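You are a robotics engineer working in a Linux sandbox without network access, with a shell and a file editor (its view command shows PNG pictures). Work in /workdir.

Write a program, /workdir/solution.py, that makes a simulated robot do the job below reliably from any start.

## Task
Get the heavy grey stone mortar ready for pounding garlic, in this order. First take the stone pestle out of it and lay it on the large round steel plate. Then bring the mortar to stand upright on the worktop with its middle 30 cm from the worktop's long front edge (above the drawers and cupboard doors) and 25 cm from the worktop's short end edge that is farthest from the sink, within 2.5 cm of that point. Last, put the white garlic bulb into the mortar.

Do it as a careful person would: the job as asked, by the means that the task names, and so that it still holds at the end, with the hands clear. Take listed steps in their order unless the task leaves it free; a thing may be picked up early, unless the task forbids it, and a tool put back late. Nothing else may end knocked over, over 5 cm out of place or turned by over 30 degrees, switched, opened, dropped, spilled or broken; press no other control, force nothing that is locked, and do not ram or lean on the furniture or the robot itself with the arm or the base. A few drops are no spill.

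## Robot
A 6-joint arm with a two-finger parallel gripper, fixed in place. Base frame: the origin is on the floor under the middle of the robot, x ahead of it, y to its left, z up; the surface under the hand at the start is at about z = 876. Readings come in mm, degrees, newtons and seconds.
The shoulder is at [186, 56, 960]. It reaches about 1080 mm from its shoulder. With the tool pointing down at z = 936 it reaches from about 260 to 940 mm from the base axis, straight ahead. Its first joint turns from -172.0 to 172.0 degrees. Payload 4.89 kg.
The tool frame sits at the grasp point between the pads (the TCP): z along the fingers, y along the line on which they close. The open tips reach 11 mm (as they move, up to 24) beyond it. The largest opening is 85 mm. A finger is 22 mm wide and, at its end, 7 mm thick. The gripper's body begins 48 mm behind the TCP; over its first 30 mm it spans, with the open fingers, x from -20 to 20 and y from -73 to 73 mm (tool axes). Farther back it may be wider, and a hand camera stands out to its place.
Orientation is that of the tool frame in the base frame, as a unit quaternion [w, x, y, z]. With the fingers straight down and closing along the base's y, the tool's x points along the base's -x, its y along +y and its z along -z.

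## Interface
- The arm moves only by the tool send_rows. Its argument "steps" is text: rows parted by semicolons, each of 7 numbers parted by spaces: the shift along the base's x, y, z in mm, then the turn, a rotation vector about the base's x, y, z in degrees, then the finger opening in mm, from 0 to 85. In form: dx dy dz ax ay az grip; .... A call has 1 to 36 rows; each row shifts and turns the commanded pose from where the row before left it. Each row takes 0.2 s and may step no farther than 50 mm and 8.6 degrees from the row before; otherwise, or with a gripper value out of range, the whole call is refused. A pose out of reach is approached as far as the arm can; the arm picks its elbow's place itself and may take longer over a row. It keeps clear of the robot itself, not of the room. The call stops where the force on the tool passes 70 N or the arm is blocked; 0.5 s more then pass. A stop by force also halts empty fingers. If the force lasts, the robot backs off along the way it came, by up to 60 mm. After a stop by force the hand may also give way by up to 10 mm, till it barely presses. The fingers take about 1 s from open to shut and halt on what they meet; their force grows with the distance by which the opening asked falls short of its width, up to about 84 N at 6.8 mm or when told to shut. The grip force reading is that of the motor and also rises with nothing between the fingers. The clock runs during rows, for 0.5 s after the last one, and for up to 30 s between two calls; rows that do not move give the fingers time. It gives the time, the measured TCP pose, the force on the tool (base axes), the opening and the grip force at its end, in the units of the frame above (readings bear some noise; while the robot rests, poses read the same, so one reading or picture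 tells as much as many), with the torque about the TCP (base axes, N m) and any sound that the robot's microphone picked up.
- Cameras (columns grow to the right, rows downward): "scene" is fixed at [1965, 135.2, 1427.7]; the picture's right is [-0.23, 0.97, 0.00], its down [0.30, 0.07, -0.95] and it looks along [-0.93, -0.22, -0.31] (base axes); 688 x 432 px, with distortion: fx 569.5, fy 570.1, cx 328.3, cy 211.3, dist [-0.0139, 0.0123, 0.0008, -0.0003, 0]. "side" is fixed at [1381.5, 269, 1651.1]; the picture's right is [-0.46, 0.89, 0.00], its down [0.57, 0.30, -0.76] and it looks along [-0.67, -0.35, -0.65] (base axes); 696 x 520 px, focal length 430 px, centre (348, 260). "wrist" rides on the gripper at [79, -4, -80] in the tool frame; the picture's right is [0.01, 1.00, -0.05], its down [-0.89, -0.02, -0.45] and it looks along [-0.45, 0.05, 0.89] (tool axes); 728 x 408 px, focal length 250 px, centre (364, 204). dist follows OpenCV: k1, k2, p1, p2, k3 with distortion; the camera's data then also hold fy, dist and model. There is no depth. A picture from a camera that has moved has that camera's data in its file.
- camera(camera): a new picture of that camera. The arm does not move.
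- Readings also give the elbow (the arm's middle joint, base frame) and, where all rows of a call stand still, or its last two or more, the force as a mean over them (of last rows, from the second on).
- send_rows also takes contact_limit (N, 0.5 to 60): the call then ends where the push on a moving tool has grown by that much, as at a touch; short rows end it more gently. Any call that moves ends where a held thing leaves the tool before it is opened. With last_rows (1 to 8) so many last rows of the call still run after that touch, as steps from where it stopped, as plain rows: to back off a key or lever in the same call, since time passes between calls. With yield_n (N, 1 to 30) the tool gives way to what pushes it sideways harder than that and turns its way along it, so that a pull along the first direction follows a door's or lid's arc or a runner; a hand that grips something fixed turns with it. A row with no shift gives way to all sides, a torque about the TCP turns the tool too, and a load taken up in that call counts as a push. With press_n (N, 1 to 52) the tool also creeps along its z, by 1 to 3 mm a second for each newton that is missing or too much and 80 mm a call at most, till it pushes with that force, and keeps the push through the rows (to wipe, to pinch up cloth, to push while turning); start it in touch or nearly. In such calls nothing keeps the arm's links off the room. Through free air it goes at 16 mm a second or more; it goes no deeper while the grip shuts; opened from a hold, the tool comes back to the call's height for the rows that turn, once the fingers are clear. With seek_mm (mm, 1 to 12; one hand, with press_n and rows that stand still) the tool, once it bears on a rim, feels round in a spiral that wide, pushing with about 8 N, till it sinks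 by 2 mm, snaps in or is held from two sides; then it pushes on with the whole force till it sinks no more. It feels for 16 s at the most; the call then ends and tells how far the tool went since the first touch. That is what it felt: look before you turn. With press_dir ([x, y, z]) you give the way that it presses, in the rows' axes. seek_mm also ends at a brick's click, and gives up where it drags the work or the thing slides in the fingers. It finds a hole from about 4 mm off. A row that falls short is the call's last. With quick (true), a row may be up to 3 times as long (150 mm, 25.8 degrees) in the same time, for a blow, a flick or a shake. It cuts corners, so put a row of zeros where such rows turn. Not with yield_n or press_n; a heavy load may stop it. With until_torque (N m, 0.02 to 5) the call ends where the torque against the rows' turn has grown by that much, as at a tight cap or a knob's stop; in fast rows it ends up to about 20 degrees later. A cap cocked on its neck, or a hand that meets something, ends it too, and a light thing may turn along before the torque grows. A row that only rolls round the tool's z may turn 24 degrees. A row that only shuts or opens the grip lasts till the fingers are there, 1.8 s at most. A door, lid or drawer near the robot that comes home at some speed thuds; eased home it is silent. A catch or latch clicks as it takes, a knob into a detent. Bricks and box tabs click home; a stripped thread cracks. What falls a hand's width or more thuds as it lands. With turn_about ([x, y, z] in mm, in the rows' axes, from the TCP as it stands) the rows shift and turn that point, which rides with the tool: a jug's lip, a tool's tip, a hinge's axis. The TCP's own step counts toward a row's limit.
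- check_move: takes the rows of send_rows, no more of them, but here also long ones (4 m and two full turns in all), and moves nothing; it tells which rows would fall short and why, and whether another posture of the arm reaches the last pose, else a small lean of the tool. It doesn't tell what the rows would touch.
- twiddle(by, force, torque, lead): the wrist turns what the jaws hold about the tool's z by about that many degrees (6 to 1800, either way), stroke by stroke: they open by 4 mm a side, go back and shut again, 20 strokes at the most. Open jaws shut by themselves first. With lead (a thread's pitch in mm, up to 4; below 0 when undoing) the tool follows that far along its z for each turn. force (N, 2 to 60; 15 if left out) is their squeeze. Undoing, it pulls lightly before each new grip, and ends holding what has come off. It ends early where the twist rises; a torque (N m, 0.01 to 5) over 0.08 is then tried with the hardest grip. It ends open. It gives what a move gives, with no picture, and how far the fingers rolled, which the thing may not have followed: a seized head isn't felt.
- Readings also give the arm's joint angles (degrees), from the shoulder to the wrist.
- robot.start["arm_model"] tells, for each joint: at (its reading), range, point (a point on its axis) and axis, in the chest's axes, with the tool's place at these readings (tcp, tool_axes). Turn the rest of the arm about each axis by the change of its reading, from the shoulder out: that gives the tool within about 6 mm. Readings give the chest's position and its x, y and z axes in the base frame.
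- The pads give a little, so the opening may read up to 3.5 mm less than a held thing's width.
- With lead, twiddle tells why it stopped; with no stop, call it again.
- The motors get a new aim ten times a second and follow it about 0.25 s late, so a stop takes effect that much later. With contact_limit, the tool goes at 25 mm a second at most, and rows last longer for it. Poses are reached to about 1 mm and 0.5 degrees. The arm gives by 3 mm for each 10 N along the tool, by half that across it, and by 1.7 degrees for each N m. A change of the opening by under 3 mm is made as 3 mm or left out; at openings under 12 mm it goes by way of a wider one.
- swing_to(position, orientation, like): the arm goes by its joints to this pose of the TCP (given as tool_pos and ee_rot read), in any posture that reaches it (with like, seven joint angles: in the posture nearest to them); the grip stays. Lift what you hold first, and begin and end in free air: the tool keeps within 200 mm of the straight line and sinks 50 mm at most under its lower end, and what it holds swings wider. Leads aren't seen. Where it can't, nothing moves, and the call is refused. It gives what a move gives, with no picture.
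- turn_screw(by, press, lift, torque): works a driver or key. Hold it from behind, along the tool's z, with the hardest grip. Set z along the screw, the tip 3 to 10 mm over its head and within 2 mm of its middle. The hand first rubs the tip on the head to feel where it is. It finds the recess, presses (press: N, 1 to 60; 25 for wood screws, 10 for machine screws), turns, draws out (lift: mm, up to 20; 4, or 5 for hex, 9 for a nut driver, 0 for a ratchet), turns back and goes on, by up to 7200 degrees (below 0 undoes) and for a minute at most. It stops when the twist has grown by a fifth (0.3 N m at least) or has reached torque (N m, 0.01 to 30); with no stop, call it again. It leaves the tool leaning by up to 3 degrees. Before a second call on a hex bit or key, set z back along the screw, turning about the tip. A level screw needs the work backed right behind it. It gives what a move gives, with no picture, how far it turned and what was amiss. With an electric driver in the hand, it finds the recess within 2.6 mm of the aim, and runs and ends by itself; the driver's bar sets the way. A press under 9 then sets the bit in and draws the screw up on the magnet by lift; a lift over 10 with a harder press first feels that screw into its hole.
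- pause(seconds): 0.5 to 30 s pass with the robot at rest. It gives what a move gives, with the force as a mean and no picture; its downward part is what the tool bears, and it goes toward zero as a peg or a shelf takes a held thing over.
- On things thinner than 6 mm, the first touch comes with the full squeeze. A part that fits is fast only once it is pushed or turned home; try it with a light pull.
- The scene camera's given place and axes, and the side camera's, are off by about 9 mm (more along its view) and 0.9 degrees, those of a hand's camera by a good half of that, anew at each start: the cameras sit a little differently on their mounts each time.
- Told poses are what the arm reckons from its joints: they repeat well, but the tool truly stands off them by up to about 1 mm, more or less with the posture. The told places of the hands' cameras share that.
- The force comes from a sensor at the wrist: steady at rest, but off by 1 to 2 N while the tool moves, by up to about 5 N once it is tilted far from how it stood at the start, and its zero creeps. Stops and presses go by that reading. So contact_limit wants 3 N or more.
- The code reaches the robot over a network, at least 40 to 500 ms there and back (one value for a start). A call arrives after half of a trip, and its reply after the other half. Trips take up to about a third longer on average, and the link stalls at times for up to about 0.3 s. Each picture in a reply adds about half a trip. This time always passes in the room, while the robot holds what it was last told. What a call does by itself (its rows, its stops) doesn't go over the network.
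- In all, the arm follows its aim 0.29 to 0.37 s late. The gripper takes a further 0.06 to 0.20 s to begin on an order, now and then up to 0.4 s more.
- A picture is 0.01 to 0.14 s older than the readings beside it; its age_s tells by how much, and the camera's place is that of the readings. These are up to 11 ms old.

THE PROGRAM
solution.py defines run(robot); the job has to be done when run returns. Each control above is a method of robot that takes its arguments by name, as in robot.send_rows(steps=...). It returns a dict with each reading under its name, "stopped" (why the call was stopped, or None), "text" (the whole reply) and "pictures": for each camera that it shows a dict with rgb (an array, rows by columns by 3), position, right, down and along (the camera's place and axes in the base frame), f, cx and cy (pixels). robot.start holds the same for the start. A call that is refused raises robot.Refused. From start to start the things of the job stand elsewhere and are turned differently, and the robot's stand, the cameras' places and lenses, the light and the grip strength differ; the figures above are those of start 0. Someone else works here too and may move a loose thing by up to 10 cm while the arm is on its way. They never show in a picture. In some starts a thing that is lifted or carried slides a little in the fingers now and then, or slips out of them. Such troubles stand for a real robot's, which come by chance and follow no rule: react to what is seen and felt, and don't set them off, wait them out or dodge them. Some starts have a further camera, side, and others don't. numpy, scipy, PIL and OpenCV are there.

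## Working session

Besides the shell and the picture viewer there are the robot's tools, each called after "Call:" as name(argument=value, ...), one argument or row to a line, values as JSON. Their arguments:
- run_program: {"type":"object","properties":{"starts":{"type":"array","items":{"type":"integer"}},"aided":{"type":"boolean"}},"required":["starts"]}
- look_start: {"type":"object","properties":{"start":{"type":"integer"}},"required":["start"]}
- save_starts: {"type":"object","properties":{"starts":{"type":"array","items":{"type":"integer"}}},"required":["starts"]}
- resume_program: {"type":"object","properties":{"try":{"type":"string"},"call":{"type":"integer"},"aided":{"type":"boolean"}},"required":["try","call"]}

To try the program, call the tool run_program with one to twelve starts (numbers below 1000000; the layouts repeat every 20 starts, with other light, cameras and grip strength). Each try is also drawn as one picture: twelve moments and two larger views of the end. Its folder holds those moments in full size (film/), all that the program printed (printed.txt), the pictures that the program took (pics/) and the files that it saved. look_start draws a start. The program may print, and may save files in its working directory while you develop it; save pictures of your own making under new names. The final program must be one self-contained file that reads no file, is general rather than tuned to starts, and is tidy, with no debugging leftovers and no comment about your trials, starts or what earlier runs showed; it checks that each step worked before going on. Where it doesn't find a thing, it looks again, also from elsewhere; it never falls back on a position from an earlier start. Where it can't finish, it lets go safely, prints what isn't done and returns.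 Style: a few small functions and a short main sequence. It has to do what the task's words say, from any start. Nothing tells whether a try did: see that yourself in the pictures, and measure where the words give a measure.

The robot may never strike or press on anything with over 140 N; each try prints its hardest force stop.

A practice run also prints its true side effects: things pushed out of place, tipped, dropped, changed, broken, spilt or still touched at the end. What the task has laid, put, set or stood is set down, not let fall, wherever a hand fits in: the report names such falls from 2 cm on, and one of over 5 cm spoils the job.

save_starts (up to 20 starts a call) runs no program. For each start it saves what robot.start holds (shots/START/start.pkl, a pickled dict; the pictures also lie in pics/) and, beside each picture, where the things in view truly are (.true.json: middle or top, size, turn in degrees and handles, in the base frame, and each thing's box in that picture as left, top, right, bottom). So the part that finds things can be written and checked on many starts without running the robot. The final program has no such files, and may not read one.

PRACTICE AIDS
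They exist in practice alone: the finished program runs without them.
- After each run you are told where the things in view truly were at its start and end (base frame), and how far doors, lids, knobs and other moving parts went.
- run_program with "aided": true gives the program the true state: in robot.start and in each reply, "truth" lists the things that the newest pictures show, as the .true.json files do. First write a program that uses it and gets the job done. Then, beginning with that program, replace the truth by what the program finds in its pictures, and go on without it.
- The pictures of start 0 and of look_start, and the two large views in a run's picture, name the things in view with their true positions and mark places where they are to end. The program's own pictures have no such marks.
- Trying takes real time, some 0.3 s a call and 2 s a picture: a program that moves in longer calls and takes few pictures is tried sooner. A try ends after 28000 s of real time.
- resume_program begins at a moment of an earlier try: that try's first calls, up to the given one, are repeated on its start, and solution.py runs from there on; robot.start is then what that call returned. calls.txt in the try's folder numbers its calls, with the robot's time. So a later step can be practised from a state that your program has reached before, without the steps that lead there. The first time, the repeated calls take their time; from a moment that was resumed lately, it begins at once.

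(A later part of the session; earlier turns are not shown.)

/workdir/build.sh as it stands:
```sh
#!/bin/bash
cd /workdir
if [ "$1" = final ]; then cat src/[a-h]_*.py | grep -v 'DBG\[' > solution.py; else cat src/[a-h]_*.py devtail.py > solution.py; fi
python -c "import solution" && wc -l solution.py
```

```bash
cd /workdir; grep "FIND garlic" runs/029*/out.txt | sed 's/runs.029_//'; grep "FIND plate" runs/029*/out.txt | sed 's/runs.029_//' | awk '$NF<60'; grep "FIND mortar" runs/029*/out.txt | sed 's/runs.029_//' | awk '$NF<700 && $NF>100'
```

```text
start2101/out.txt:FIND garlic scan 11 None score 119.0
start2101/out.txt:FIND garlic scan 12 None score 82.0
start2101/out.txt:FIND garlic scan 13 (array([ 303.9, -427. ,   -2. ]), array([  0.,   0., 100.])) score 212.0
start2101/out.txt:FIND garlic scan 14 (array([ 305.9, -428.2,   -2. ]), array([  0.,   0., 100.])) score 200.0
start2101/out.txt:FIND garlic scan 15 (array([ 305.8, -430.2,   -2. ]), array([  0.,   0., 100.])) score 257.0
start2102/out.txt:FIND garlic scan 14 (array([ 231.7, -457.3,    5. ]), array([  0.,   0., 100.])) score 133.0
start2102/out.txt:FIND garlic scan 15 (array([ 231.1, -457. ,   -2. ]), array([  0.,   0., 100.])) score 215.0
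start2102/out.txt:FIND garlic scan 16 (array([ 231.4, -456.4,   -2. ]), array([  0.,   0., 100.])) score 286.0
start2103/out.txt:FIND garlic scan 11 None score 70.0
start2103/out.txt:FIND garlic scan 12 (array([ 178.5, -544.9,   -2. ]), array([  0.,   0., 100.])) score 208.0
start2103/out.txt:FIND garlic scan 13 (array([ 177.6, -544. ,   -2. ]), array([  0.,   0., 100.])) score 178.0
start2103/out.txt:FIND garlic scan 14 (array([ 179. , -544.5,   -2. ]), array([  0.,   0., 100.])) score 314.0
start2104/out.txt:FIND garlic scan 18 (array([  44., -374.,   -2.]), array([  0.,   0., 100.])) score 197.0
start2104/out.txt:FIND garlic scan 19 (array([  46.4, -369.5,    5. ]), array([  0.,   0., 100.])) score 185.0
start2104/out.txt:FIND garlic scan 20 (array([  44.9, -372.1,   -2. ]), array([  0.,   0., 100.])) score 251.0
start2105/out.txt:FIND garlic scan 13 (array([ 162.1, -506. ,   -2. ]), array([  0.,   0., 100.])) score 159.0
start2105/out.txt:FIND garlic scan 14 (array([ 162.2, -506.8,   -2. ]), array([  0.,   0., 100.])) score 188.0
start2105/out.txt:FIND garlic scan 15 (array([ 162.3, -505.9,   -2. ]), array([  0.,   0., 100.])) score 320.0
start2106/out.txt:FIND garlic scan 13 (array([  41.2, -423.6,   -2. ]), array([  0.,   0., 100.])) score 218.0
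start2106/out.txt:FIND garlic scan 14 (array([  41.9, -424.5,   -2. ]), array([  0.,   0., 100.])) score 173.0
start2106/out.txt:FIND garlic scan 15 (array([  43.7, -423.6,   -2. ]), array([  0.,   0., 100.])) score 315.0
start2108/out.txt:FIND garlic scan 13 None score 47.0
start2108/out.txt:FIND garlic scan 14 (array([  35.1, -656. ,   -2. ]), array([  0.,   0., 100.])) score 197.0
start2108/out.txt:FIND garlic scan 15 (array([  36.1, -657.6,   -2. ]), array([  0.,   0., 100.])) score 244.0
start2108/out.txt:FIND garlic scan 16 (array([  36.1, -658.8,   -2. ]), array([  0.,   0., 100.])) score 282.0
start2111/out.txt:FIND garlic scan 19 (array([ 264. , -562.4,   -2. ]), array([  0.,   0., 100.])) score 148.0
start2111/out.txt:FIND garlic scan 20 (array([ 265.6, -562.1,   -2. ]), array([  0.,   0., 100.])) score 231.0
start2111/out.txt:FIND garlic scan 21 (array([ 265.9, -561.2,   -2. ]), array([  0.,   0., 100.])) score 255.0
start2113/out.txt:FIND garlic scan 13 (array([  51.6, -330. ,   -2. ]), array([  0.,   0., 100.])) score 260.0
start2113/out.txt:FIND garlic scan 14 (array([  52.5, -329.3,   -2. ]), array([  0.,   0., 100.])) score 183.0
start2113/out.txt:FIND garlic scan 15 (array([  53.3, -328.9,   -2. ]), array([  0.,   0., 100.])) score 295.0
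start2118/out.txt:FIND garlic scan 17 (array([  76.1, -288.5,   -2. ]), array([  0.,   0., 100.])) score 222.0
start2118/out.txt:FIND garlic scan 18 (array([  76.7, -287.8,   -2. ]), array([  0.,   0., 100.])) score 224.0
start2118/out.txt:FIND garlic scan 19 (array([  76. , -287.4,   -2. ]), array([  0.,   0., 100.])) score 282.0
start2119/out.txt:FIND garlic scan 14 (array([  83. , -625.9,    5. ]), array([  0.,   0., 100.])) score 134.0
start2119/out.txt:FIND garlic scan 15 (array([  84., -626.,   -2.]), array([  0.,   0., 100.])) score 235.0
start2119/out.txt:FIND garlic scan 16 (array([  85.2, -627.7,   -2. ]), array([  0.,   0., 100.])) score 324.0
start2101/out.txt:FIND plate scan 0 None score 31.0
start2101/out.txt:FIND plate scan 5 (array([ 526.8, -136.7,    0. ]), array([  0.,   0., 100.])) score 49.0
start2102/out.txt:FIND plate scan 0 None score 32.0
start2102/out.txt:FIND plate scan 5 (array([ 545. , -118.3,    0. ]), array([  0.,   0., 100.])) score 52.0
start2103/out.txt:FIND plate scan 0 None score 8.0
start2103/out.txt:FIND plate scan 5 (array([ 750.7, -157.9,    0. ]), array([  0.,   0., 100.])) score 47.0
start2104/out.txt:FIND plate scan 0 None score 28.0
start2104/out.txt:FIND plate scan 1 None score 27.0
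start2105/out.txt:FIND plate scan 0 (array([ 576.9, -136.3,    0. ]), array([  0.,   0., 100.])) score 41.0
start2105/out.txt:FIND plate scan 7 (array([ 578.6, -150.2,    0. ]), array([  0.,   0., 100.])) score 48.0
start2106/out.txt:FIND plate scan 0 (array([ 479.6, -106.7,    0. ]), array([  0.,   0., 100.])) score 45.0
start2106/out.txt:FIND plate scan 7 (array([ 483.5, -105.1,    0. ]), array([  0.,   0., 100.])) score 52.0
start2108/out.txt:FIND plate scan 0 (array([ 487.9, -162.2,    0. ]), array([  0.,   0., 100.])) score 57.0
start2108/out.txt:FIND plate scan 7 (array([ 491. , -161.7,    0. ]), array([  0.,   0., 100.])) score 54.0
start2111/out.txt:FIND plate scan 0 None score 16.0
start2111/out.txt:FIND plate scan 1 None score 26.0
start2111/out.txt:FIND plate scan 2 (array([ 664.7, -140.3,    0. ]), array([  0.,   0., 100.])) score 59.0
start2111/out.txt:FIND plate scan 6 (array([ 664.9, -132.8,    0. ]), array([  0.,   0., 100.])) score 55.0
start2113/out.txt:FIND plate scan 0 (array([ 553.1, -129.7,    0. ]), array([  0.,   0., 100.])) score 43.0
start2113/out.txt:FIND plate scan 7 (array([ 549.6, -126.6,    0. ]), array([  0.,   0., 100.])) score 48.0
start2118/out.txt:FIND plate scan 0 (array([ 503.7, -151.5,    0. ]), array([  0.,   0., 100.])) score 55.0
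start2118/out.txt:FIND plate scan 7 (array([ 502.9, -152.5,    0. ]), array([  0.,   0., 100.])) score 49.0
start2119/out.txt:FIND plate scan 0 (array([ 549.8, -118.7,    0. ]), array([  0.,   0., 100.])) score 37.0
start2119/out.txt:FIND plate scan 8 (array([ 548.8, -115.1,    0. ]), array([  0.,   0., 100.])) score 51.0
start2103/out.txt:FIND mortar scan 0 (array([  91. , -843.2,    0. ]), array([  0.,   0., 100.])) score 606.0
start2104/out.txt:FIND mortar scan 1 (array([ 114.2, -880. ,    0. ]), array([  0.,   0., 100.])) score 606.0
start2111/out.txt:FIND mortar scan 1 (array([ 128.3, -902.3,    0. ]), array([  0.,   0., 100.])) score 311.0
start2113/out.txt:FIND mortar scan 4 (array([  65.1, -857.9,    0. ]), array([  0.,   0., 100.])) score 498.0
start2113/out.txt:FIND mortar scan 16 (array([ 248.1, -300.3,    0. ]), array([  0.,   0., 100.])) score 695.0
```

Call:
run_program(
  starts=[2100,3018,3016,3009,2107,2110,2112,2114,2115,2117,3020,3039],
)

```text
start 2100: the program ran to its end; ended at 259 s after 174 calls; force stops 0; side effects: none; picture: runs/033_start2100/film.png
truly, at the start (base frame, mm): pestle middle [338.0, -669.0, 970.0], turned -108.0 degrees; steel plate middle [915.0, 5.0, 888.0], turned 56.0 degrees; mortar middle [329.0, -702.0, 921.0], turned -142.0 degrees; worktop right of the hob top [558.0, -435.0, 876.0], turned 177.0 degrees; garlic bulb middle [295.0, -230.0, 902.0], turned -130.0 degrees
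truly, at the end (base frame, mm): pestle middle [914.0, 8.0, 899.0], turned -75.0 degrees; steel plate middle [915.0, 5.0, 888.0], turned 56.0 degrees; mortar middle [493.0, -124.0, 921.0], turned -112.0 degrees; worktop right of the hob top [558.0, -435.0, 876.0], turned 177.0 degrees; garlic bulb middle [492.0, -118.0, 926.0], turned -114.0 degrees; steel cup of turmeric middle [818.0, -196.0, 895.0], turned 155.0 degrees
truly, parts that move: dial turns from 0 (shut) to 355 (open) degrees: 0 at the start, 0 to 0 on the way, 0 at the end; top drawer slides from 0 (shut) to 475 (open) mm: 0 at the start, 0 to 0 on the way, 0 at the end; second drawer slides from 0 (shut) to 475 (open) mm: 0 at the start, 0 to 0 on the way, 0 at the end; front right burner knob turns from 0 (shut) to 180 (open) degrees: 0 at the start, 0 to 0 on the way, 0 at the end; back right burner knob turns from 0 (shut) to 180 (open) degrees: 0 at the start, 0 to 0 on the way, 0 at the end; yellow gas lever turns from 0 (shut) to 90 (open) degrees: 0 at the start, 0 to 0 on the way, 0 at the end
Done.
goal [ 495.5 -121.3  876. ] t 258.8

start 3018: the program ran to its end; ended at 298 s after 218 calls; force stops 0; side effects: none; picture: runs/033_start3018/film.png
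truly, at the start (base frame, mm): pestle middle [426.0, -649.0, 959.0], turned -100.0 degrees; steel plate middle [848.0, 14.0, 878.0], turned -99.0 degrees; mortar middle [426.0, -681.0, 912.0], turned -134.0 degrees; worktop right of the hob top [667.0, -439.0, 867.0], turned 179.0 degrees; garlic bulb middle [421.0, -113.0, 892.0], turned -110.0 degrees
truly, at the end (base frame, mm): pestle middle [849.0, 13.0, 889.0], turned -74.0 degrees; steel plate middle [848.0, 14.0, 878.0], turned -99.0 degrees; mortar middle [592.0, -128.0, 912.0], turned -95.0 degrees; worktop right of the hob top [667.0, -439.0, 867.0], turned 179.0 degrees; garlic bulb middle [593.0, -130.0, 916.0], turned -98.0 degrees; steel cup of turmeric middle [859.0, -167.0, 885.0], turned -167.0 degrees; teaspoon middle [768.0, -196.0, 874.0], turned -77.0 degrees
truly, parts that move: dial turns from 0 (shut) to 355 (open) degrees: 0 at the start, 0 to 0 on the way, 0 at the end; top drawer slides from 0 (shut) to 475 (open) mm: 0 at the start, 0 to 0 on the way, 0 at the end; second drawer slides from 0 (shut) to 475 (open) mm: 0 at the start, 0 to 0 on the way, 0 at the end; yellow gas lever turns from 0 (shut) to 90 (open) degrees: 0 at the start, 0 to 0 on the way, 0 at the end
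Setback: stopped in row 1: the held thing left the tool; the commanded pose is now the measured one
Done.
goal [ 592.1 -127.1  866.6] t 297.3

start 3016: the program ran to its end; ended at 255 s after 192 calls; force stops 0; side effects: none; picture: runs/033_start3016/film.png
truly, at the start (base frame, mm): pestle middle [472.0, -548.0, 961.0], turned -103.0 degrees; steel plate middle [782.0, 171.0, 881.0], turned -65.0 degrees; mortar middle [454.0, -574.0, 914.0], turned -157.0 degrees; worktop right of the hob top [636.0, -361.0, 869.0], turned -174.0 degrees; garlic bulb middle [337.0, -374.0, 895.0], turned 38.0 degrees
truly, at the end (base frame, mm): pestle middle [787.0, 171.0, 891.0], turned -85.0 degrees; steel plate middle [782.0, 171.0, 881.0], turned -65.0 degrees; mortar middle [522.0, -60.0, 914.0], turned -146.0 degrees; worktop right of the hob top [636.0, -361.0, 869.0], turned -174.0 degrees; garlic bulb middle [523.0, -59.0, 919.0], turned 96.0 degrees; steel cup of turmeric middle [837.0, -128.0, 888.0], turned -134.0 degrees
truly, parts that move: dial turns from 0 (shut) to 355 (open) degrees: 0 at the start, 0 to 0 on the way, 0 at the end
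Done.
goal [523.7 -60.3 870.1] t 255.0

start 3009: the program ran to its end; ended at 250 s after 181 calls; force stops 0; side effects: none; picture: runs/033_start3009/film.png
truly, at the start (base frame, mm): pestle middle [375.0, -620.0, 964.0], turned -130.0 degrees; steel plate middle [950.0, 88.0, 882.0], turned -5.0 degrees; mortar middle [353.0, -646.0, 915.0], turned -156.0 degrees; worktop right of the hob top [622.0, -423.0, 870.0], turned 178.0 degrees; garlic bulb middle [335.0, -152.0, 896.0], turned -84.0 degrees
truly, at the end (base frame, mm): pestle middle [951.0, 90.0, 893.0], turned -64.0 degrees; steel plate middle [950.0, 88.0, 882.0], turned -5.0 degrees; mortar middle [552.0, -111.0, 915.0], turned -138.0 degrees; worktop right of the hob top [622.0, -423.0, 870.0], turned 178.0 degrees; garlic bulb middle [554.0, -111.0, 920.0], turned -68.0 degrees; steel cup of turmeric middle [809.0, -188.0, 888.0], turned 156.0 degrees
truly, parts that move: dial turns from 0 (shut) to 355 (open) degrees: 0 at the start, 0 to 0 on the way, 0 at the end; front right burner knob turns from 0 (shut) to 180 (open) degrees: 0 at the start, 0 to 0 on the way, 0 at the end; yellow gas lever turns from 0 (shut) to 90 (open) degrees: 0 at the start, 0 to 0 on the way, 0 at the end
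Done.
goal [ 553.7 -110.5  871.3] t 250.0

start 2107: the program ran to its end; ended at 312 s after 176 calls; force stops 0; side effects: none; picture: runs/033_start2107/film.png
truly, at the start (base frame, mm): pestle middle [331.0, -706.0, 958.0], turned -137.0 degrees; steel plate middle [756.0, -39.0, 876.0], turned -14.0 degrees; mortar middle [298.0, -714.0, 910.0], turned -175.0 degrees; worktop right of the hob top [541.0, -454.0, 865.0], turned 174.0 degrees; garlic bulb middle [416.0, -291.0, 891.0], turned 14.0 degrees; dial middle [413.0, -466.0, 913.0], turned to 0.0 degrees (shut 0.0, open 355.0)
truly, at the end (base frame, mm): pestle middle [759.0, -39.0, 887.0], turned -107.0 degrees; steel plate middle [756.0, -39.0, 876.0], turned -14.0 degrees; mortar middle [491.0, -141.0, 910.0], turned -146.0 degrees; worktop right of the hob top [541.0, -454.0, 865.0], turned 174.0 degrees; garlic bulb middle [495.0, -138.0, 915.0], turned 25.0 degrees; steel cup of turmeric middle [731.0, -250.0, 883.0], turned 173.0 degrees; teaspoon middle [599.0, -252.0, 872.0], turned -92.0 degrees
truly, parts that move: dial turns from 0 (shut) to 355 (open) degrees: 0 at the start, 0 to 0 on the way, 0 at the end; top drawer slides from 0 (shut) to 475 (open) mm: 0 at the start, 0 to 0 on the way, 0 at the end; second drawer slides from 0 (shut) to 475 (open) mm: 0 at the start, 0 to 0 on the way, 0 at the end; yellow gas lever turns from 0 (shut) to 90 (open) degrees: 0 at the start, 0 to 0 on the way, 0 at the end
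Done.
goal [ 490.9 -138.1  865.9] t 310.9

start 2110: the program ran to its end; ended at 281 s after 187 calls; force stops 0; side effects: none; picture: runs/033_start2110/film.png
truly, at the start (base frame, mm): pestle middle [486.0, -563.0, 960.0], turned -138.0 degrees; steel plate middle [768.0, 220.0, 879.0], turned 64.0 degrees; mortar middle [469.0, -592.0, 912.0], turned -157.0 degrees; worktop right of the hob top [640.0, -302.0, 867.0], turned -174.0 degrees; garlic bulb middle [479.0, -211.0, 893.0], turned -134.0 degrees; teaspoon middle [710.0, -51.0, 874.0], turned -101.0 degrees; steel tumbler middle [668.0, -261.0, 915.0], turned -144.0 degrees; steel cup of turmeric middle [792.0, -77.0, 885.0], turned 148.0 degrees; dial middle [587.0, -364.0, 915.0], turned to 0.0 degrees (shut 0.0, open 355.0)
truly, at the end (base frame, mm): pestle middle [769.0, 223.0, 890.0], turned -96.0 degrees; steel plate middle [768.0, 220.0, 879.0], turned 64.0 degrees; mortar middle [529.0, -3.0, 912.0], turned -126.0 degrees; worktop right of the hob top [640.0, -302.0, 867.0], turned -174.0 degrees; garlic bulb middle [529.0, -3.0, 917.0], turned -135.0 degrees; steel cup of turmeric middle [792.0, -77.0, 885.0], turned 148.0 degrees; teaspoon middle [710.0, -51.0, 874.0], turned -101.0 degrees
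truly, parts that move: dial turns from 0 (shut) to 355 (open) degrees: 0 at the start, 0 to 0 on the way, 0 at the end; top drawer slides from 0 (shut) to 475 (open) mm: 0 at the start, 0 to 0 on the way, 0 at the end; second drawer slides from 0 (shut) to 475 (open) mm: 0 at the start, 0 to 0 on the way, 0 at the end; yellow gas lever turns from 0 (shut) to 90 (open) degrees: 0 at the start, 0 to 0 on the way, 0 at the end
Done.
goal [529.6  -1.7 868.7] t 280.4

start 2112: the program ran to its end; ended at 272 s after 176 calls; force stops 0; side effects: none; picture: runs/033_start2112/film.png
truly, at the start (base frame, mm): pestle middle [421.0, -591.0, 966.0], turned -116.0 degrees; steel plate middle [876.0, 121.0, 884.0], turned -173.0 degrees; mortar middle [406.0, -623.0, 917.0], turned -142.0 degrees; worktop right of the hob top [642.0, -371.0, 872.0], turned -179.0 degrees; garlic bulb middle [514.0, -269.0, 898.0], turned -100.0 degrees; dial middle [492.0, -401.0, 920.0], turned to 0.0 degrees (shut 0.0, open 355.0); steel tumbler middle [616.0, -355.0, 921.0], turned -161.0 degrees; kitchen timer middle [492.0, -401.0, 890.0], turned -156.0 degrees; teaspoon middle [699.0, -152.0, 880.0], turned -62.0 degrees; steel cup of salt middle [780.0, -271.0, 891.0], turned 144.0 degrees; steel bowl of grated coconut middle [773.0, -409.0, 899.0], turned -150.0 degrees
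truly, at the end (base frame, mm): pestle middle [876.0, 116.0, 896.0], turned 91.0 degrees; steel plate middle [876.0, 121.0, 884.0], turned -173.0 degrees; mortar middle [557.0, -64.0, 917.0], turned -112.0 degrees; worktop right of the hob top [642.0, -371.0, 872.0], turned -179.0 degrees; garlic bulb middle [556.0, -65.0, 922.0], turned -112.0 degrees; steel cup of turmeric middle [812.0, -116.0, 891.0], turned -142.0 degrees; teaspoon middle [699.0, -152.0, 880.0], turned -62.0 degrees
truly, parts that move: dial turns from 0 (shut) to 355 (open) degrees: 0 at the start, 0 to 0 on the way, 0 at the end
Done.
goal [558.9 -62.3 872.2] t 271.1

start 2114: the program ran to its end; ended at 275 s after 174 calls; force stops 0; side effects: none; picture: runs/033_start2114/film.png
truly, at the start (base frame, mm): pestle middle [378.0, -607.0, 963.0], turned -132.0 degrees; steel plate middle [976.0, 29.0, 883.0], turned 84.0 degrees; mortar middle [358.0, -632.0, 917.0], turned -135.0 degrees; worktop right of the hob top [585.0, -457.0, 872.0], turned 176.0 degrees; garlic bulb middle [317.0, -156.0, 897.0], turned -76.0 degrees; dial middle [467.0, -376.0, 920.0], turned to 0.0 degrees (shut 0.0, open 355.0); kitchen timer middle [467.0, -376.0, 889.0], turned 152.0 degrees; steel tumbler middle [601.0, -455.0, 920.0], turned 176.0 degrees
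truly, at the end (base frame, mm): pestle middle [978.0, 27.0, 894.0], turned -56.0 degrees; steel plate middle [976.0, 29.0, 883.0], turned 84.0 degrees; mortar middle [525.0, -141.0, 917.0], turned -124.0 degrees; worktop right of the hob top [585.0, -457.0, 872.0], turned 176.0 degrees; garlic bulb middle [527.0, -141.0, 921.0], turned -45.0 degrees; steel cup of turmeric middle [771.0, -257.0, 890.0], turned 129.0 degrees
truly, parts that move: dial turns from 0 (shut) to 355 (open) degrees: 0 at the start, 0 to 0 on the way, 0 at the end; top drawer slides from 0 (shut) to 475 (open) mm: 0 at the start, 0 to 0 on the way, 0 at the end; oven temperature dial turns from 0 (shut) to 260 (open) degrees: 0 at the start, 0 to 0 on the way, 0 at the end; second drawer slides from 0 (shut) to 475 (open) mm: 0 at the start, 0 to 0 on the way, 0 at the end; front right burner knob turns from 0 (shut) to 180 (open) degrees: 0 at the start, 0 to 0 on the way, 0 at the end; back right burner knob turns from 0 (shut) to 180 (open) degrees: 0 at the start, 0 to 0 on the way, 0 at the end; yellow gas lever turns from 0 (shut) to 90 (open) degrees: 0 at the start, 0 to 0 on the way, 0 at the end
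Done.
goal [ 527.6 -140.4  870.5] t 274.5

start 2115: the program ran to its end; ended at 288 s after 203 calls; force stops 0; side effects: none; picture: runs/033_start2115/film.png
truly, at the start (base frame, mm): pestle middle [491.0, -520.0, 962.0], turned -153.0 degrees; steel plate middle [768.0, 137.0, 881.0], turned -89.0 degrees; mortar middle [467.0, -542.0, 915.0], turned -159.0 degrees; worktop right of the hob top [654.0, -327.0, 870.0], turned -176.0 degrees; garlic bulb middle [382.0, -238.0, 895.0], turned 83.0 degrees
truly, at the end (base frame, mm): pestle middle [772.0, 135.0, 892.0], turned -98.0 degrees; steel plate middle [768.0, 137.0, 881.0], turned -89.0 degrees; mortar middle [555.0, -24.0, 915.0], turned -156.0 degrees; worktop right of the hob top [654.0, -327.0, 870.0], turned -176.0 degrees; garlic bulb middle [555.0, -23.0, 919.0], turned 91.0 degrees; steel cup of turmeric middle [825.0, -103.0, 888.0], turned -160.0 degrees; teaspoon middle [712.0, -96.0, 877.0], turned -83.0 degrees
truly, parts that move: dial turns from 0 (shut) to 355 (open) degrees: 0 at the start, 0 to 0 on the way, 0 at the end; top drawer slides from 0 (shut) to 475 (open) mm: 0 at the start, 0 to 0 on the way, 0 at the end; second drawer slides from 0 (shut) to 475 (open) mm: 0 at the start, 0 to 0 on the way, 0 at the end; yellow gas lever turns from 0 (shut) to 90 (open) degrees: 0 at the start, 0 to 0 on the way, 0 at the end
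Setback: the mortar is not where it was
Done.
goal [554.1 -23.8 870.2] t 287.9

start 2117: the program ran to its end; ended at 370 s after 202 calls; force stops 0; side effects: none; picture: runs/033_start2117/film.png
truly, at the start (base frame, mm): pestle middle [420.0, -543.0, 971.0], turned -109.0 degrees; steel plate middle [813.0, 119.0, 888.0], turned -169.0 degrees; mortar middle [409.0, -576.0, 922.0], turned -135.0 degrees; worktop right of the hob top [608.0, -373.0, 877.0], turned -179.0 degrees; garlic bulb middle [507.0, -268.0, 903.0], turned 42.0 degrees; dial middle [444.0, -354.0, 925.0], turned to 0.0 degrees (shut 0.0, open 355.0); kitchen timer middle [444.0, -354.0, 894.0], turned 135.0 degrees
truly, at the end (base frame, mm): pestle middle [815.0, 118.0, 900.0], turned -71.0 degrees; steel plate middle [813.0, 119.0, 888.0], turned -169.0 degrees; mortar middle [524.0, -65.0, 922.0], turned -96.0 degrees; worktop right of the hob top [608.0, -373.0, 877.0], turned -179.0 degrees; garlic bulb middle [523.0, -62.0, 927.0], turned 64.0 degrees; steel cup of turmeric middle [833.0, -91.0, 895.0], turned -165.0 degrees; teaspoon middle [673.0, -137.0, 884.0], turned -111.0 degrees
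truly, parts that move: dial turns from 0 (shut) to 355 (open) degrees: 0 at the start, 0 to 0 on the way, 0 at the end; top drawer slides from 0 (shut) to 475 (open) mm: 0 at the start, 0 to 0 on the way, 0 at the end; second drawer slides from 0 (shut) to 475 (open) mm: 0 at the start, 0 to 0 on the way, 0 at the end
Setback: the mortar is not where it was
Done.
goal [525.8 -64.2 873.8] t 369.3

start 3020: the program ran to its end; ended at 307 s after 188 calls; force stops 0; side effects: none; picture: runs/033_start3020/film.png
truly, at the start (base frame, mm): pestle middle [338.0, -669.0, 970.0], turned -108.0 degrees; steel plate middle [915.0, 5.0, 888.0], turned 56.0 degrees; mortar middle [329.0, -702.0, 921.0], turned -142.0 degrees; worktop right of the hob top [558.0, -435.0, 876.0], turned 177.0 degrees; garlic bulb middle [295.0, -230.0, 902.0], turned -130.0 degrees
truly, at the end (base frame, mm): pestle middle [919.0, 2.0, 899.0], turned -75.0 degrees; steel plate middle [915.0, 5.0, 888.0], turned 56.0 degrees; mortar middle [494.0, -123.0, 921.0], turned -101.0 degrees; garlic bulb middle [492.0, -124.0, 926.0], turned -103.0 degrees; steel cup of turmeric middle [818.0, -196.0, 895.0], turned 155.0 degrees
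truly, parts that move: dial turns from 0 (shut) to 355 (open) degrees: 0 at the start, 0 to 0 on the way, 0 at the end; top drawer slides from 0 (shut) to 475 (open) mm: 0 at the start, 0 to 0 on the way, 0 at the end; second drawer slides from 0 (shut) to 475 (open) mm: 0 at the start, 0 to 0 on the way, 0 at the end; front right burner knob turns from 0 (shut) to 180 (open) degrees: 0 at the start, 0 to 0 on the way, 0 at the end; back right burner knob turns from 0 (shut) to 180 (open) degrees: 0 at the start, 0 to 0 on the way, 0 at the end; third drawer slides from 0 (shut) to 475 (open) mm: 0 at the start, 0 to 0 on the way, 0 at the end; yellow gas lever turns from 0 (shut) to 90 (open) degrees: 0 at the start, 0 to 0 on the way, 0 at the end
Done.
goal [ 495.  -120.4  873.8] t 305.9

start 3039: the program ran to its end; ended at 301 s after 216 calls; force stops 0; side effects: none; picture: runs/033_start3039/film.png
truly, at the start (base frame, mm): pestle middle [471.0, -564.0, 967.0], turned -130.0 degrees; steel plate middle [821.0, 187.0, 885.0], turned 21.0 degrees; mortar middle [449.0, -591.0, 918.0], turned -156.0 degrees; worktop right of the hob top [663.0, -330.0, 873.0], turned -173.0 degrees; garlic bulb middle [423.0, -376.0, 899.0], turned 39.0 degrees
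truly, at the end (base frame, mm): pestle middle [821.0, 181.0, 894.0], turned -86.0 degrees; steel plate middle [821.0, 187.0, 885.0], turned 21.0 degrees; mortar middle [549.0, -33.0, 918.0], turned -138.0 degrees; worktop right of the hob top [663.0, -330.0, 873.0], turned -173.0 degrees; garlic bulb middle [545.0, -34.0, 923.0], turned 55.0 degrees; steel cup of turmeric middle [827.0, -41.0, 892.0], turned -145.0 degrees
truly, parts that move: dial turns from 0 (shut) to 355 (open) degrees: 0 at the start, 0 to 0 on the way, 0 at the end; top drawer slides from 0 (shut) to 475 (open) mm: 0 at the start, 0 to 0 on the way, 0 at the end; second drawer slides from 0 (shut) to 475 (open) mm: 0 at the start, 0 to 0 on the way, 0 at the end; yellow gas lever turns from 0 (shut) to 90 (open) degrees: 0 at the start, 0 to 0 on the way, 0 at the end
Setback: stopped in row 1: the held thing left the tool; the commanded pose is now the measured one
Done.
goal [547.5 -31.6 872.6] t 301.0
```

```bash
cd /workdir; cat sv.py; cat show.sh; grep -h NOREACH runs/033*/out.txt | head -30; grep -h FIND runs/033*/out.txt | awk '{print $2, ($5=="None"?"none":"ok"), $NF}' | sort -k1,1 -k2,2 -k3,3n | awk '{k=$1" "$2; a[k]=a[k]" "int($3)} END {for (k in a) print k":"a[k]}'; grep "FIND garlic" runs/033*/out.txt | sed 's/runs.033_//;s/, array(.*\])) / /' | awk '$NF<175'; grep SURVEY runs/033*/out.txt | sed 's/runs.033_//' | grep -v 'wall None' | cut -c1-150;  timeout 100 python sv.py runs/029_start2101 11 12 13
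```

```text
exec(open('/workdir/dev.py').read())
import functools
@functools.lru_cache(1)
def allscans(d): return pickle.load(open(d+'/scans.pkl','rb'))
def getscan(d,n):
    r=allscans(d)[n]; rgb=r['rgb'].astype(np.float32); s=Scan(NS(rgb=rgb,gray=rgb.mean(2),centre=r['centre']),r['P'].astype(float)); s.r=r; return s
def pair(s): return [s.r['rgb'],hshow(s.r['P'].astype(float))]
if __name__=='__main__' and len(sys.argv)>2:
    save('v/a.png',montage(sum([pair(getscan(sys.argv[1],int(n))) for n in sys.argv[2:]],[]),2,1100))
#!/bin/bash
# show.sh dir [pattern]
grep -v view_from $1/out.txt | grep -E "${2:-.}" | sed -e 's/array//g' -e 's/  */ /g' -e 's/, (\[ 0., 0., 100.\])//' -e 's/stopped in row//' -e 's/the force on the tool changed.*/touch/' -e 's/[][(),]//g' -e 's/  */ /g' | cut -c1-150
plate none: 17 17 19 25 26 28 29 30 33
pestle ok: 274 285 289 297 314 316 325 349 358 365 379 383 385 388 390 403 403 404 406 409 417 417 423 425 426 426 428 436 447 450 451 453 455 455 460 461 467 469 473 474 489 497 513 513 517 562 596 618
mortar none: -40 -20 0 0 0 0 0 0 0 0 0 0 0 0 3 8 25 28 29 40 89 291
plate ok: 39 43 45 47 47 48 49 50 50 50 52 52 53 53 54 54 55 56 58 58 58 61 70 81 82 88 89 89 92 93 94 94 95 95 96 96 96 97 97 97 97 97 97 98 98 98 98 98 98 98 98 99 99 99 99 99 99 99 99 100
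garlic ok: 138 153 164 168 169 169 171 171 177 178 179 188 193 199 211 212 215 218 219 221 222 222 225 227 227 234 234 238 247 259 269 277 277 284 289 293 293 294 313 314
mortar ok: 334 424 445 618 631 650 671 686 695 743 745 747 747 758 766 767 795 803 811 822 822 823 825 827 832 847 851 854 854 865 873 879 880 913 913 920 921 927 928 933 939 947 950 970 973 973 994 994 995 995 1010 1010 1015 1023 1024 1028 1028 1032 1032 1036 1042 1067 1067 1087 1088 1088 1091 1091 1103 1103 1124 1145 1147 1147 1312 1312 1312 1313 1378 1378 1378 1381 1382 1382 1382 1397 1397 1397 1398 1400 1408 1408 1408 1413 1413 1413 1417 1417 1417 1419 1419 1428 1438 1457 1457 1458 1458 1458 1461 1466 1467 1467 1467 1469 1472 1472 1472 1478 1495 1510 1510 1510 1512 1516 1516 1538 1538 1538 1591 1655
garlic none: 63
start2100/out.txt:FIND garlic scan 11 (array([  54.9, -420.3,   -2. ]) score 138.0
start2100/out.txt:FIND garlic scan 12 (array([  56.5, -417.5,   -2. ]) score 169.0
start2107/out.txt:FIND garlic scan 12 (array([ 185. , -459.8,   -2. ]) score 171.0
start2114/out.txt:FIND garlic scan 12 (array([  40.3, -328.5,   -2. ]) score 164.0
start3009/out.txt:FIND garlic scan 13 (array([  30.1, -346.3,    5. ]) score 168.0
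start3016/out.txt:FIND garlic scan 13 None score 63.0
start3018/out.txt:FIND garlic scan 13 (array([  77.2, -284.5,    5. ]) score 153.0
start3018/out.txt:FIND garlic scan 14 (array([  78.3, -284.7,    5. ]) score 171.0
start3020/out.txt:FIND garlic scan 14 (array([  56.8, -418. ,   -2. ]) score 169.0
start2100/out.txt:SURVEY True goal [ 495.5 -121.3  876. ] yaw -3.0 wall -966.0 [ 0.2 -0.1 -0.2  0.2 -0.1  4.4]
start2107/out.txt:SURVEY True goal [ 490.9 -138.1  865.9] yaw -5.4 wall -963.0 [-0.3 -0.9  0.4 -0.1  2.1 -5.9]
start2110/out.txt:SURVEY True goal [529.6  -1.7 868.7] yaw 6.0 wall -963.0 [-0.1 -0.3 -0.7  4.  -0.6 -3.3]
start2112/out.txt:SURVEY True goal [558.9 -62.3 872.2] yaw 1.2 wall -966.0 [ -0.2  -0.4  -0.1 -10.2  -0.6  -6.2]
start2114/out.txt:SURVEY True goal [ 527.6 -140.4  870.5] yaw -3.8 wall -969.0 [ 0.   0.1  0.3 -1.8  1.6  4.7]
start2115/out.txt:SURVEY True goal [554.1 -23.8 870.2] yaw 4.0 wall -966.0 [ 0.3  0.1  0.4 -0.8 -2.4 -5.4]
start2117/out.txt:SURVEY True goal [525.8 -64.2 873.8] yaw 0.6 wall -969.0 [-0.  -0.1 -0.4 -6.7 -0.9 -5. ]
start3009/out.txt:SURVEY True goal [ 553.7 -110.5  871.3] yaw -2.2 wall -966.0 [-0.5 -0.4  0.8  3.6  4.6  2.6]
start3016/out.txt:SURVEY True goal [523.7 -60.3 870.1] yaw 6.0 wall -966.0 [-0.4 -0.5 -0.4 -3.2  3.9  3.7]
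start3018/out.txt:SURVEY True goal [ 592.1 -127.1  866.6] yaw -0.8 wall -966.0 [-0.3  0.4 -0.2  2.   2.1 -2. ]
start3020/out.txt:SURVEY True goal [ 495.  -120.4  873.8] yaw -2.8 wall -969.0 [ 0.6  0.3 -0.2  3.   2.3  2.6]
start3039/out.txt:SURVEY True goal [547.5 -31.6 872.6] yaw 6.8 wall -966.0 [ 0.1 -0.   0.2  4.8 -1.7  4. ]
```

View /workdir/v/a.png

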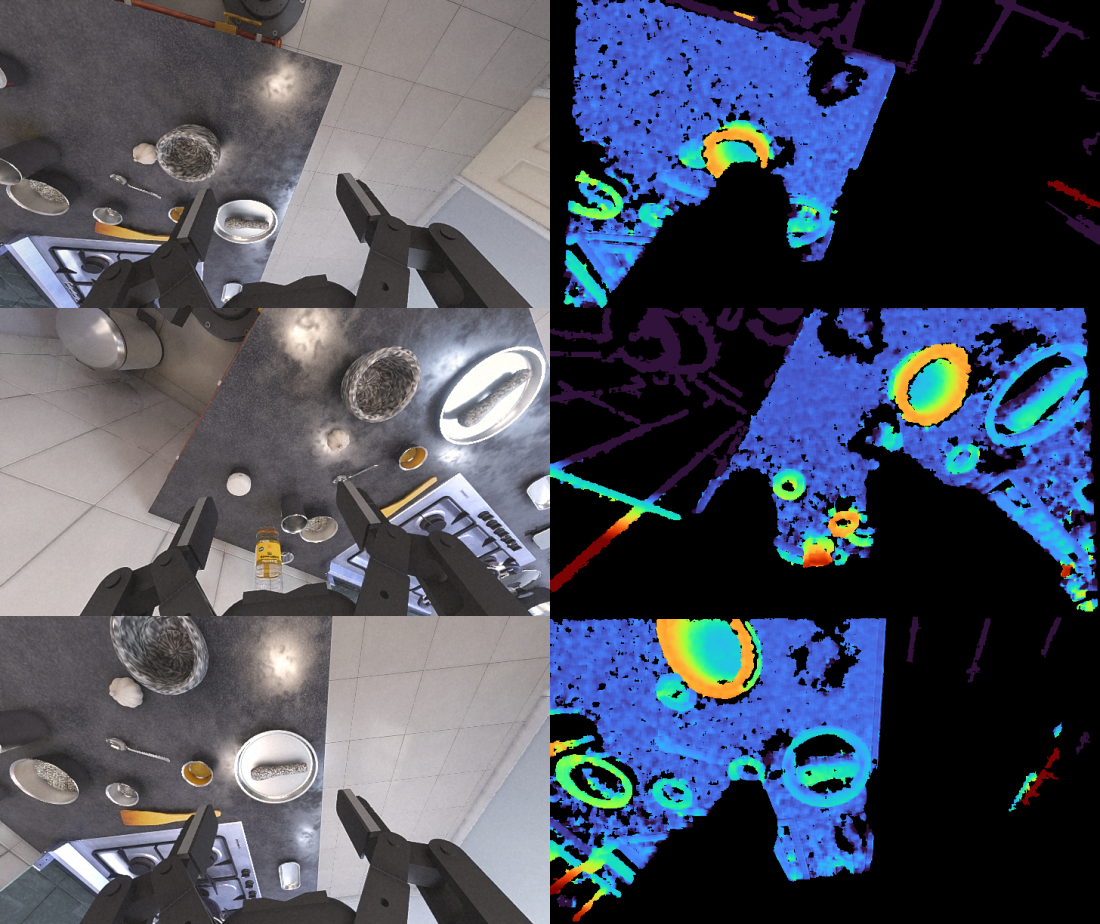

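```bash
cd /workdir; rm -rf keep/src_v5; cp -r src keep/src_v5; ./build.sh final; grep -n -i -E "DBG|truth|pickle|open\(|start [0-9]|trial|debug|TODO" solution.py; python -m pyflakes solution.py 2>&1 | head; awk 'length>120' solution.py | wc -l; grep -n "#" solution.py | cut -c1-170; ls runs/033_start2100; md5sum solution.py
```

```text
965 solution.py
python3.13: No module named pyflakes
0
18:# The worktop's frame: x is the distance from its end edge, -y that from its front edge, z the height above it.
20:FIRST_LOOK = np.array([530.0, -100.0, 876.0])  # in the base frame: ahead of the robot, about worktop high
24:# Outlines as (radius, height) about each thing's own axis.
30:LOAD_OUTLINE = ((52, 0), (58, 15), (63, 30), (69, 50), (120, 80))  # holds a carried thing and the hand
32:# The robot: where its first two axes cross, its wrist, and balls (x, y, z, radius) that hold the hand.
50:Grasp = namedtuple("Grasp", "pose rest cost")  # rest: the tool's pose relative to the thing once it is set down
59:    opening: float = OPEN  # of the fingers on their way to it
60:    widths: tuple = ()  # between which the fingers stand while they hold it
61:    hover: float = 90  # how far from the grasp the last look is taken
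62:    touch: float = 4  # the force that tells that it is set down
63:    gentle: bool = False  # it takes no hard squeeze
64:    dangle: float = 0  # how far it may swing down below the TCP
71:# ---------------------------------------------------------------- geometry
117:# ---------------------------------------------------------------- pictures
288:# ---------------------------------------------------------------- finding things in a scan
414:# ---------------------------------------------------------------- the arm
520:# ---------------------------------------------------------------- what is known of the worktop
646:# ---------------------------------------------------------------- taking, carrying, setting down
702:        self.lifted = None  # what was lifted and has not been set down since
870:# ---------------------------------------------------------------- the job
871:# Each step looks first and returns True if its result holds; otherwise it works toward it and is called again.
calls.txt
film
film.png
map090.pkl
map163.pkl
map224.pkl
out.txt
pics
printed.txt
route090.png
route163.png
route224.png
scans.pkl
solution.py
1e794c6fa8919fdb0dc2ec2846fe5628  solution.py
```

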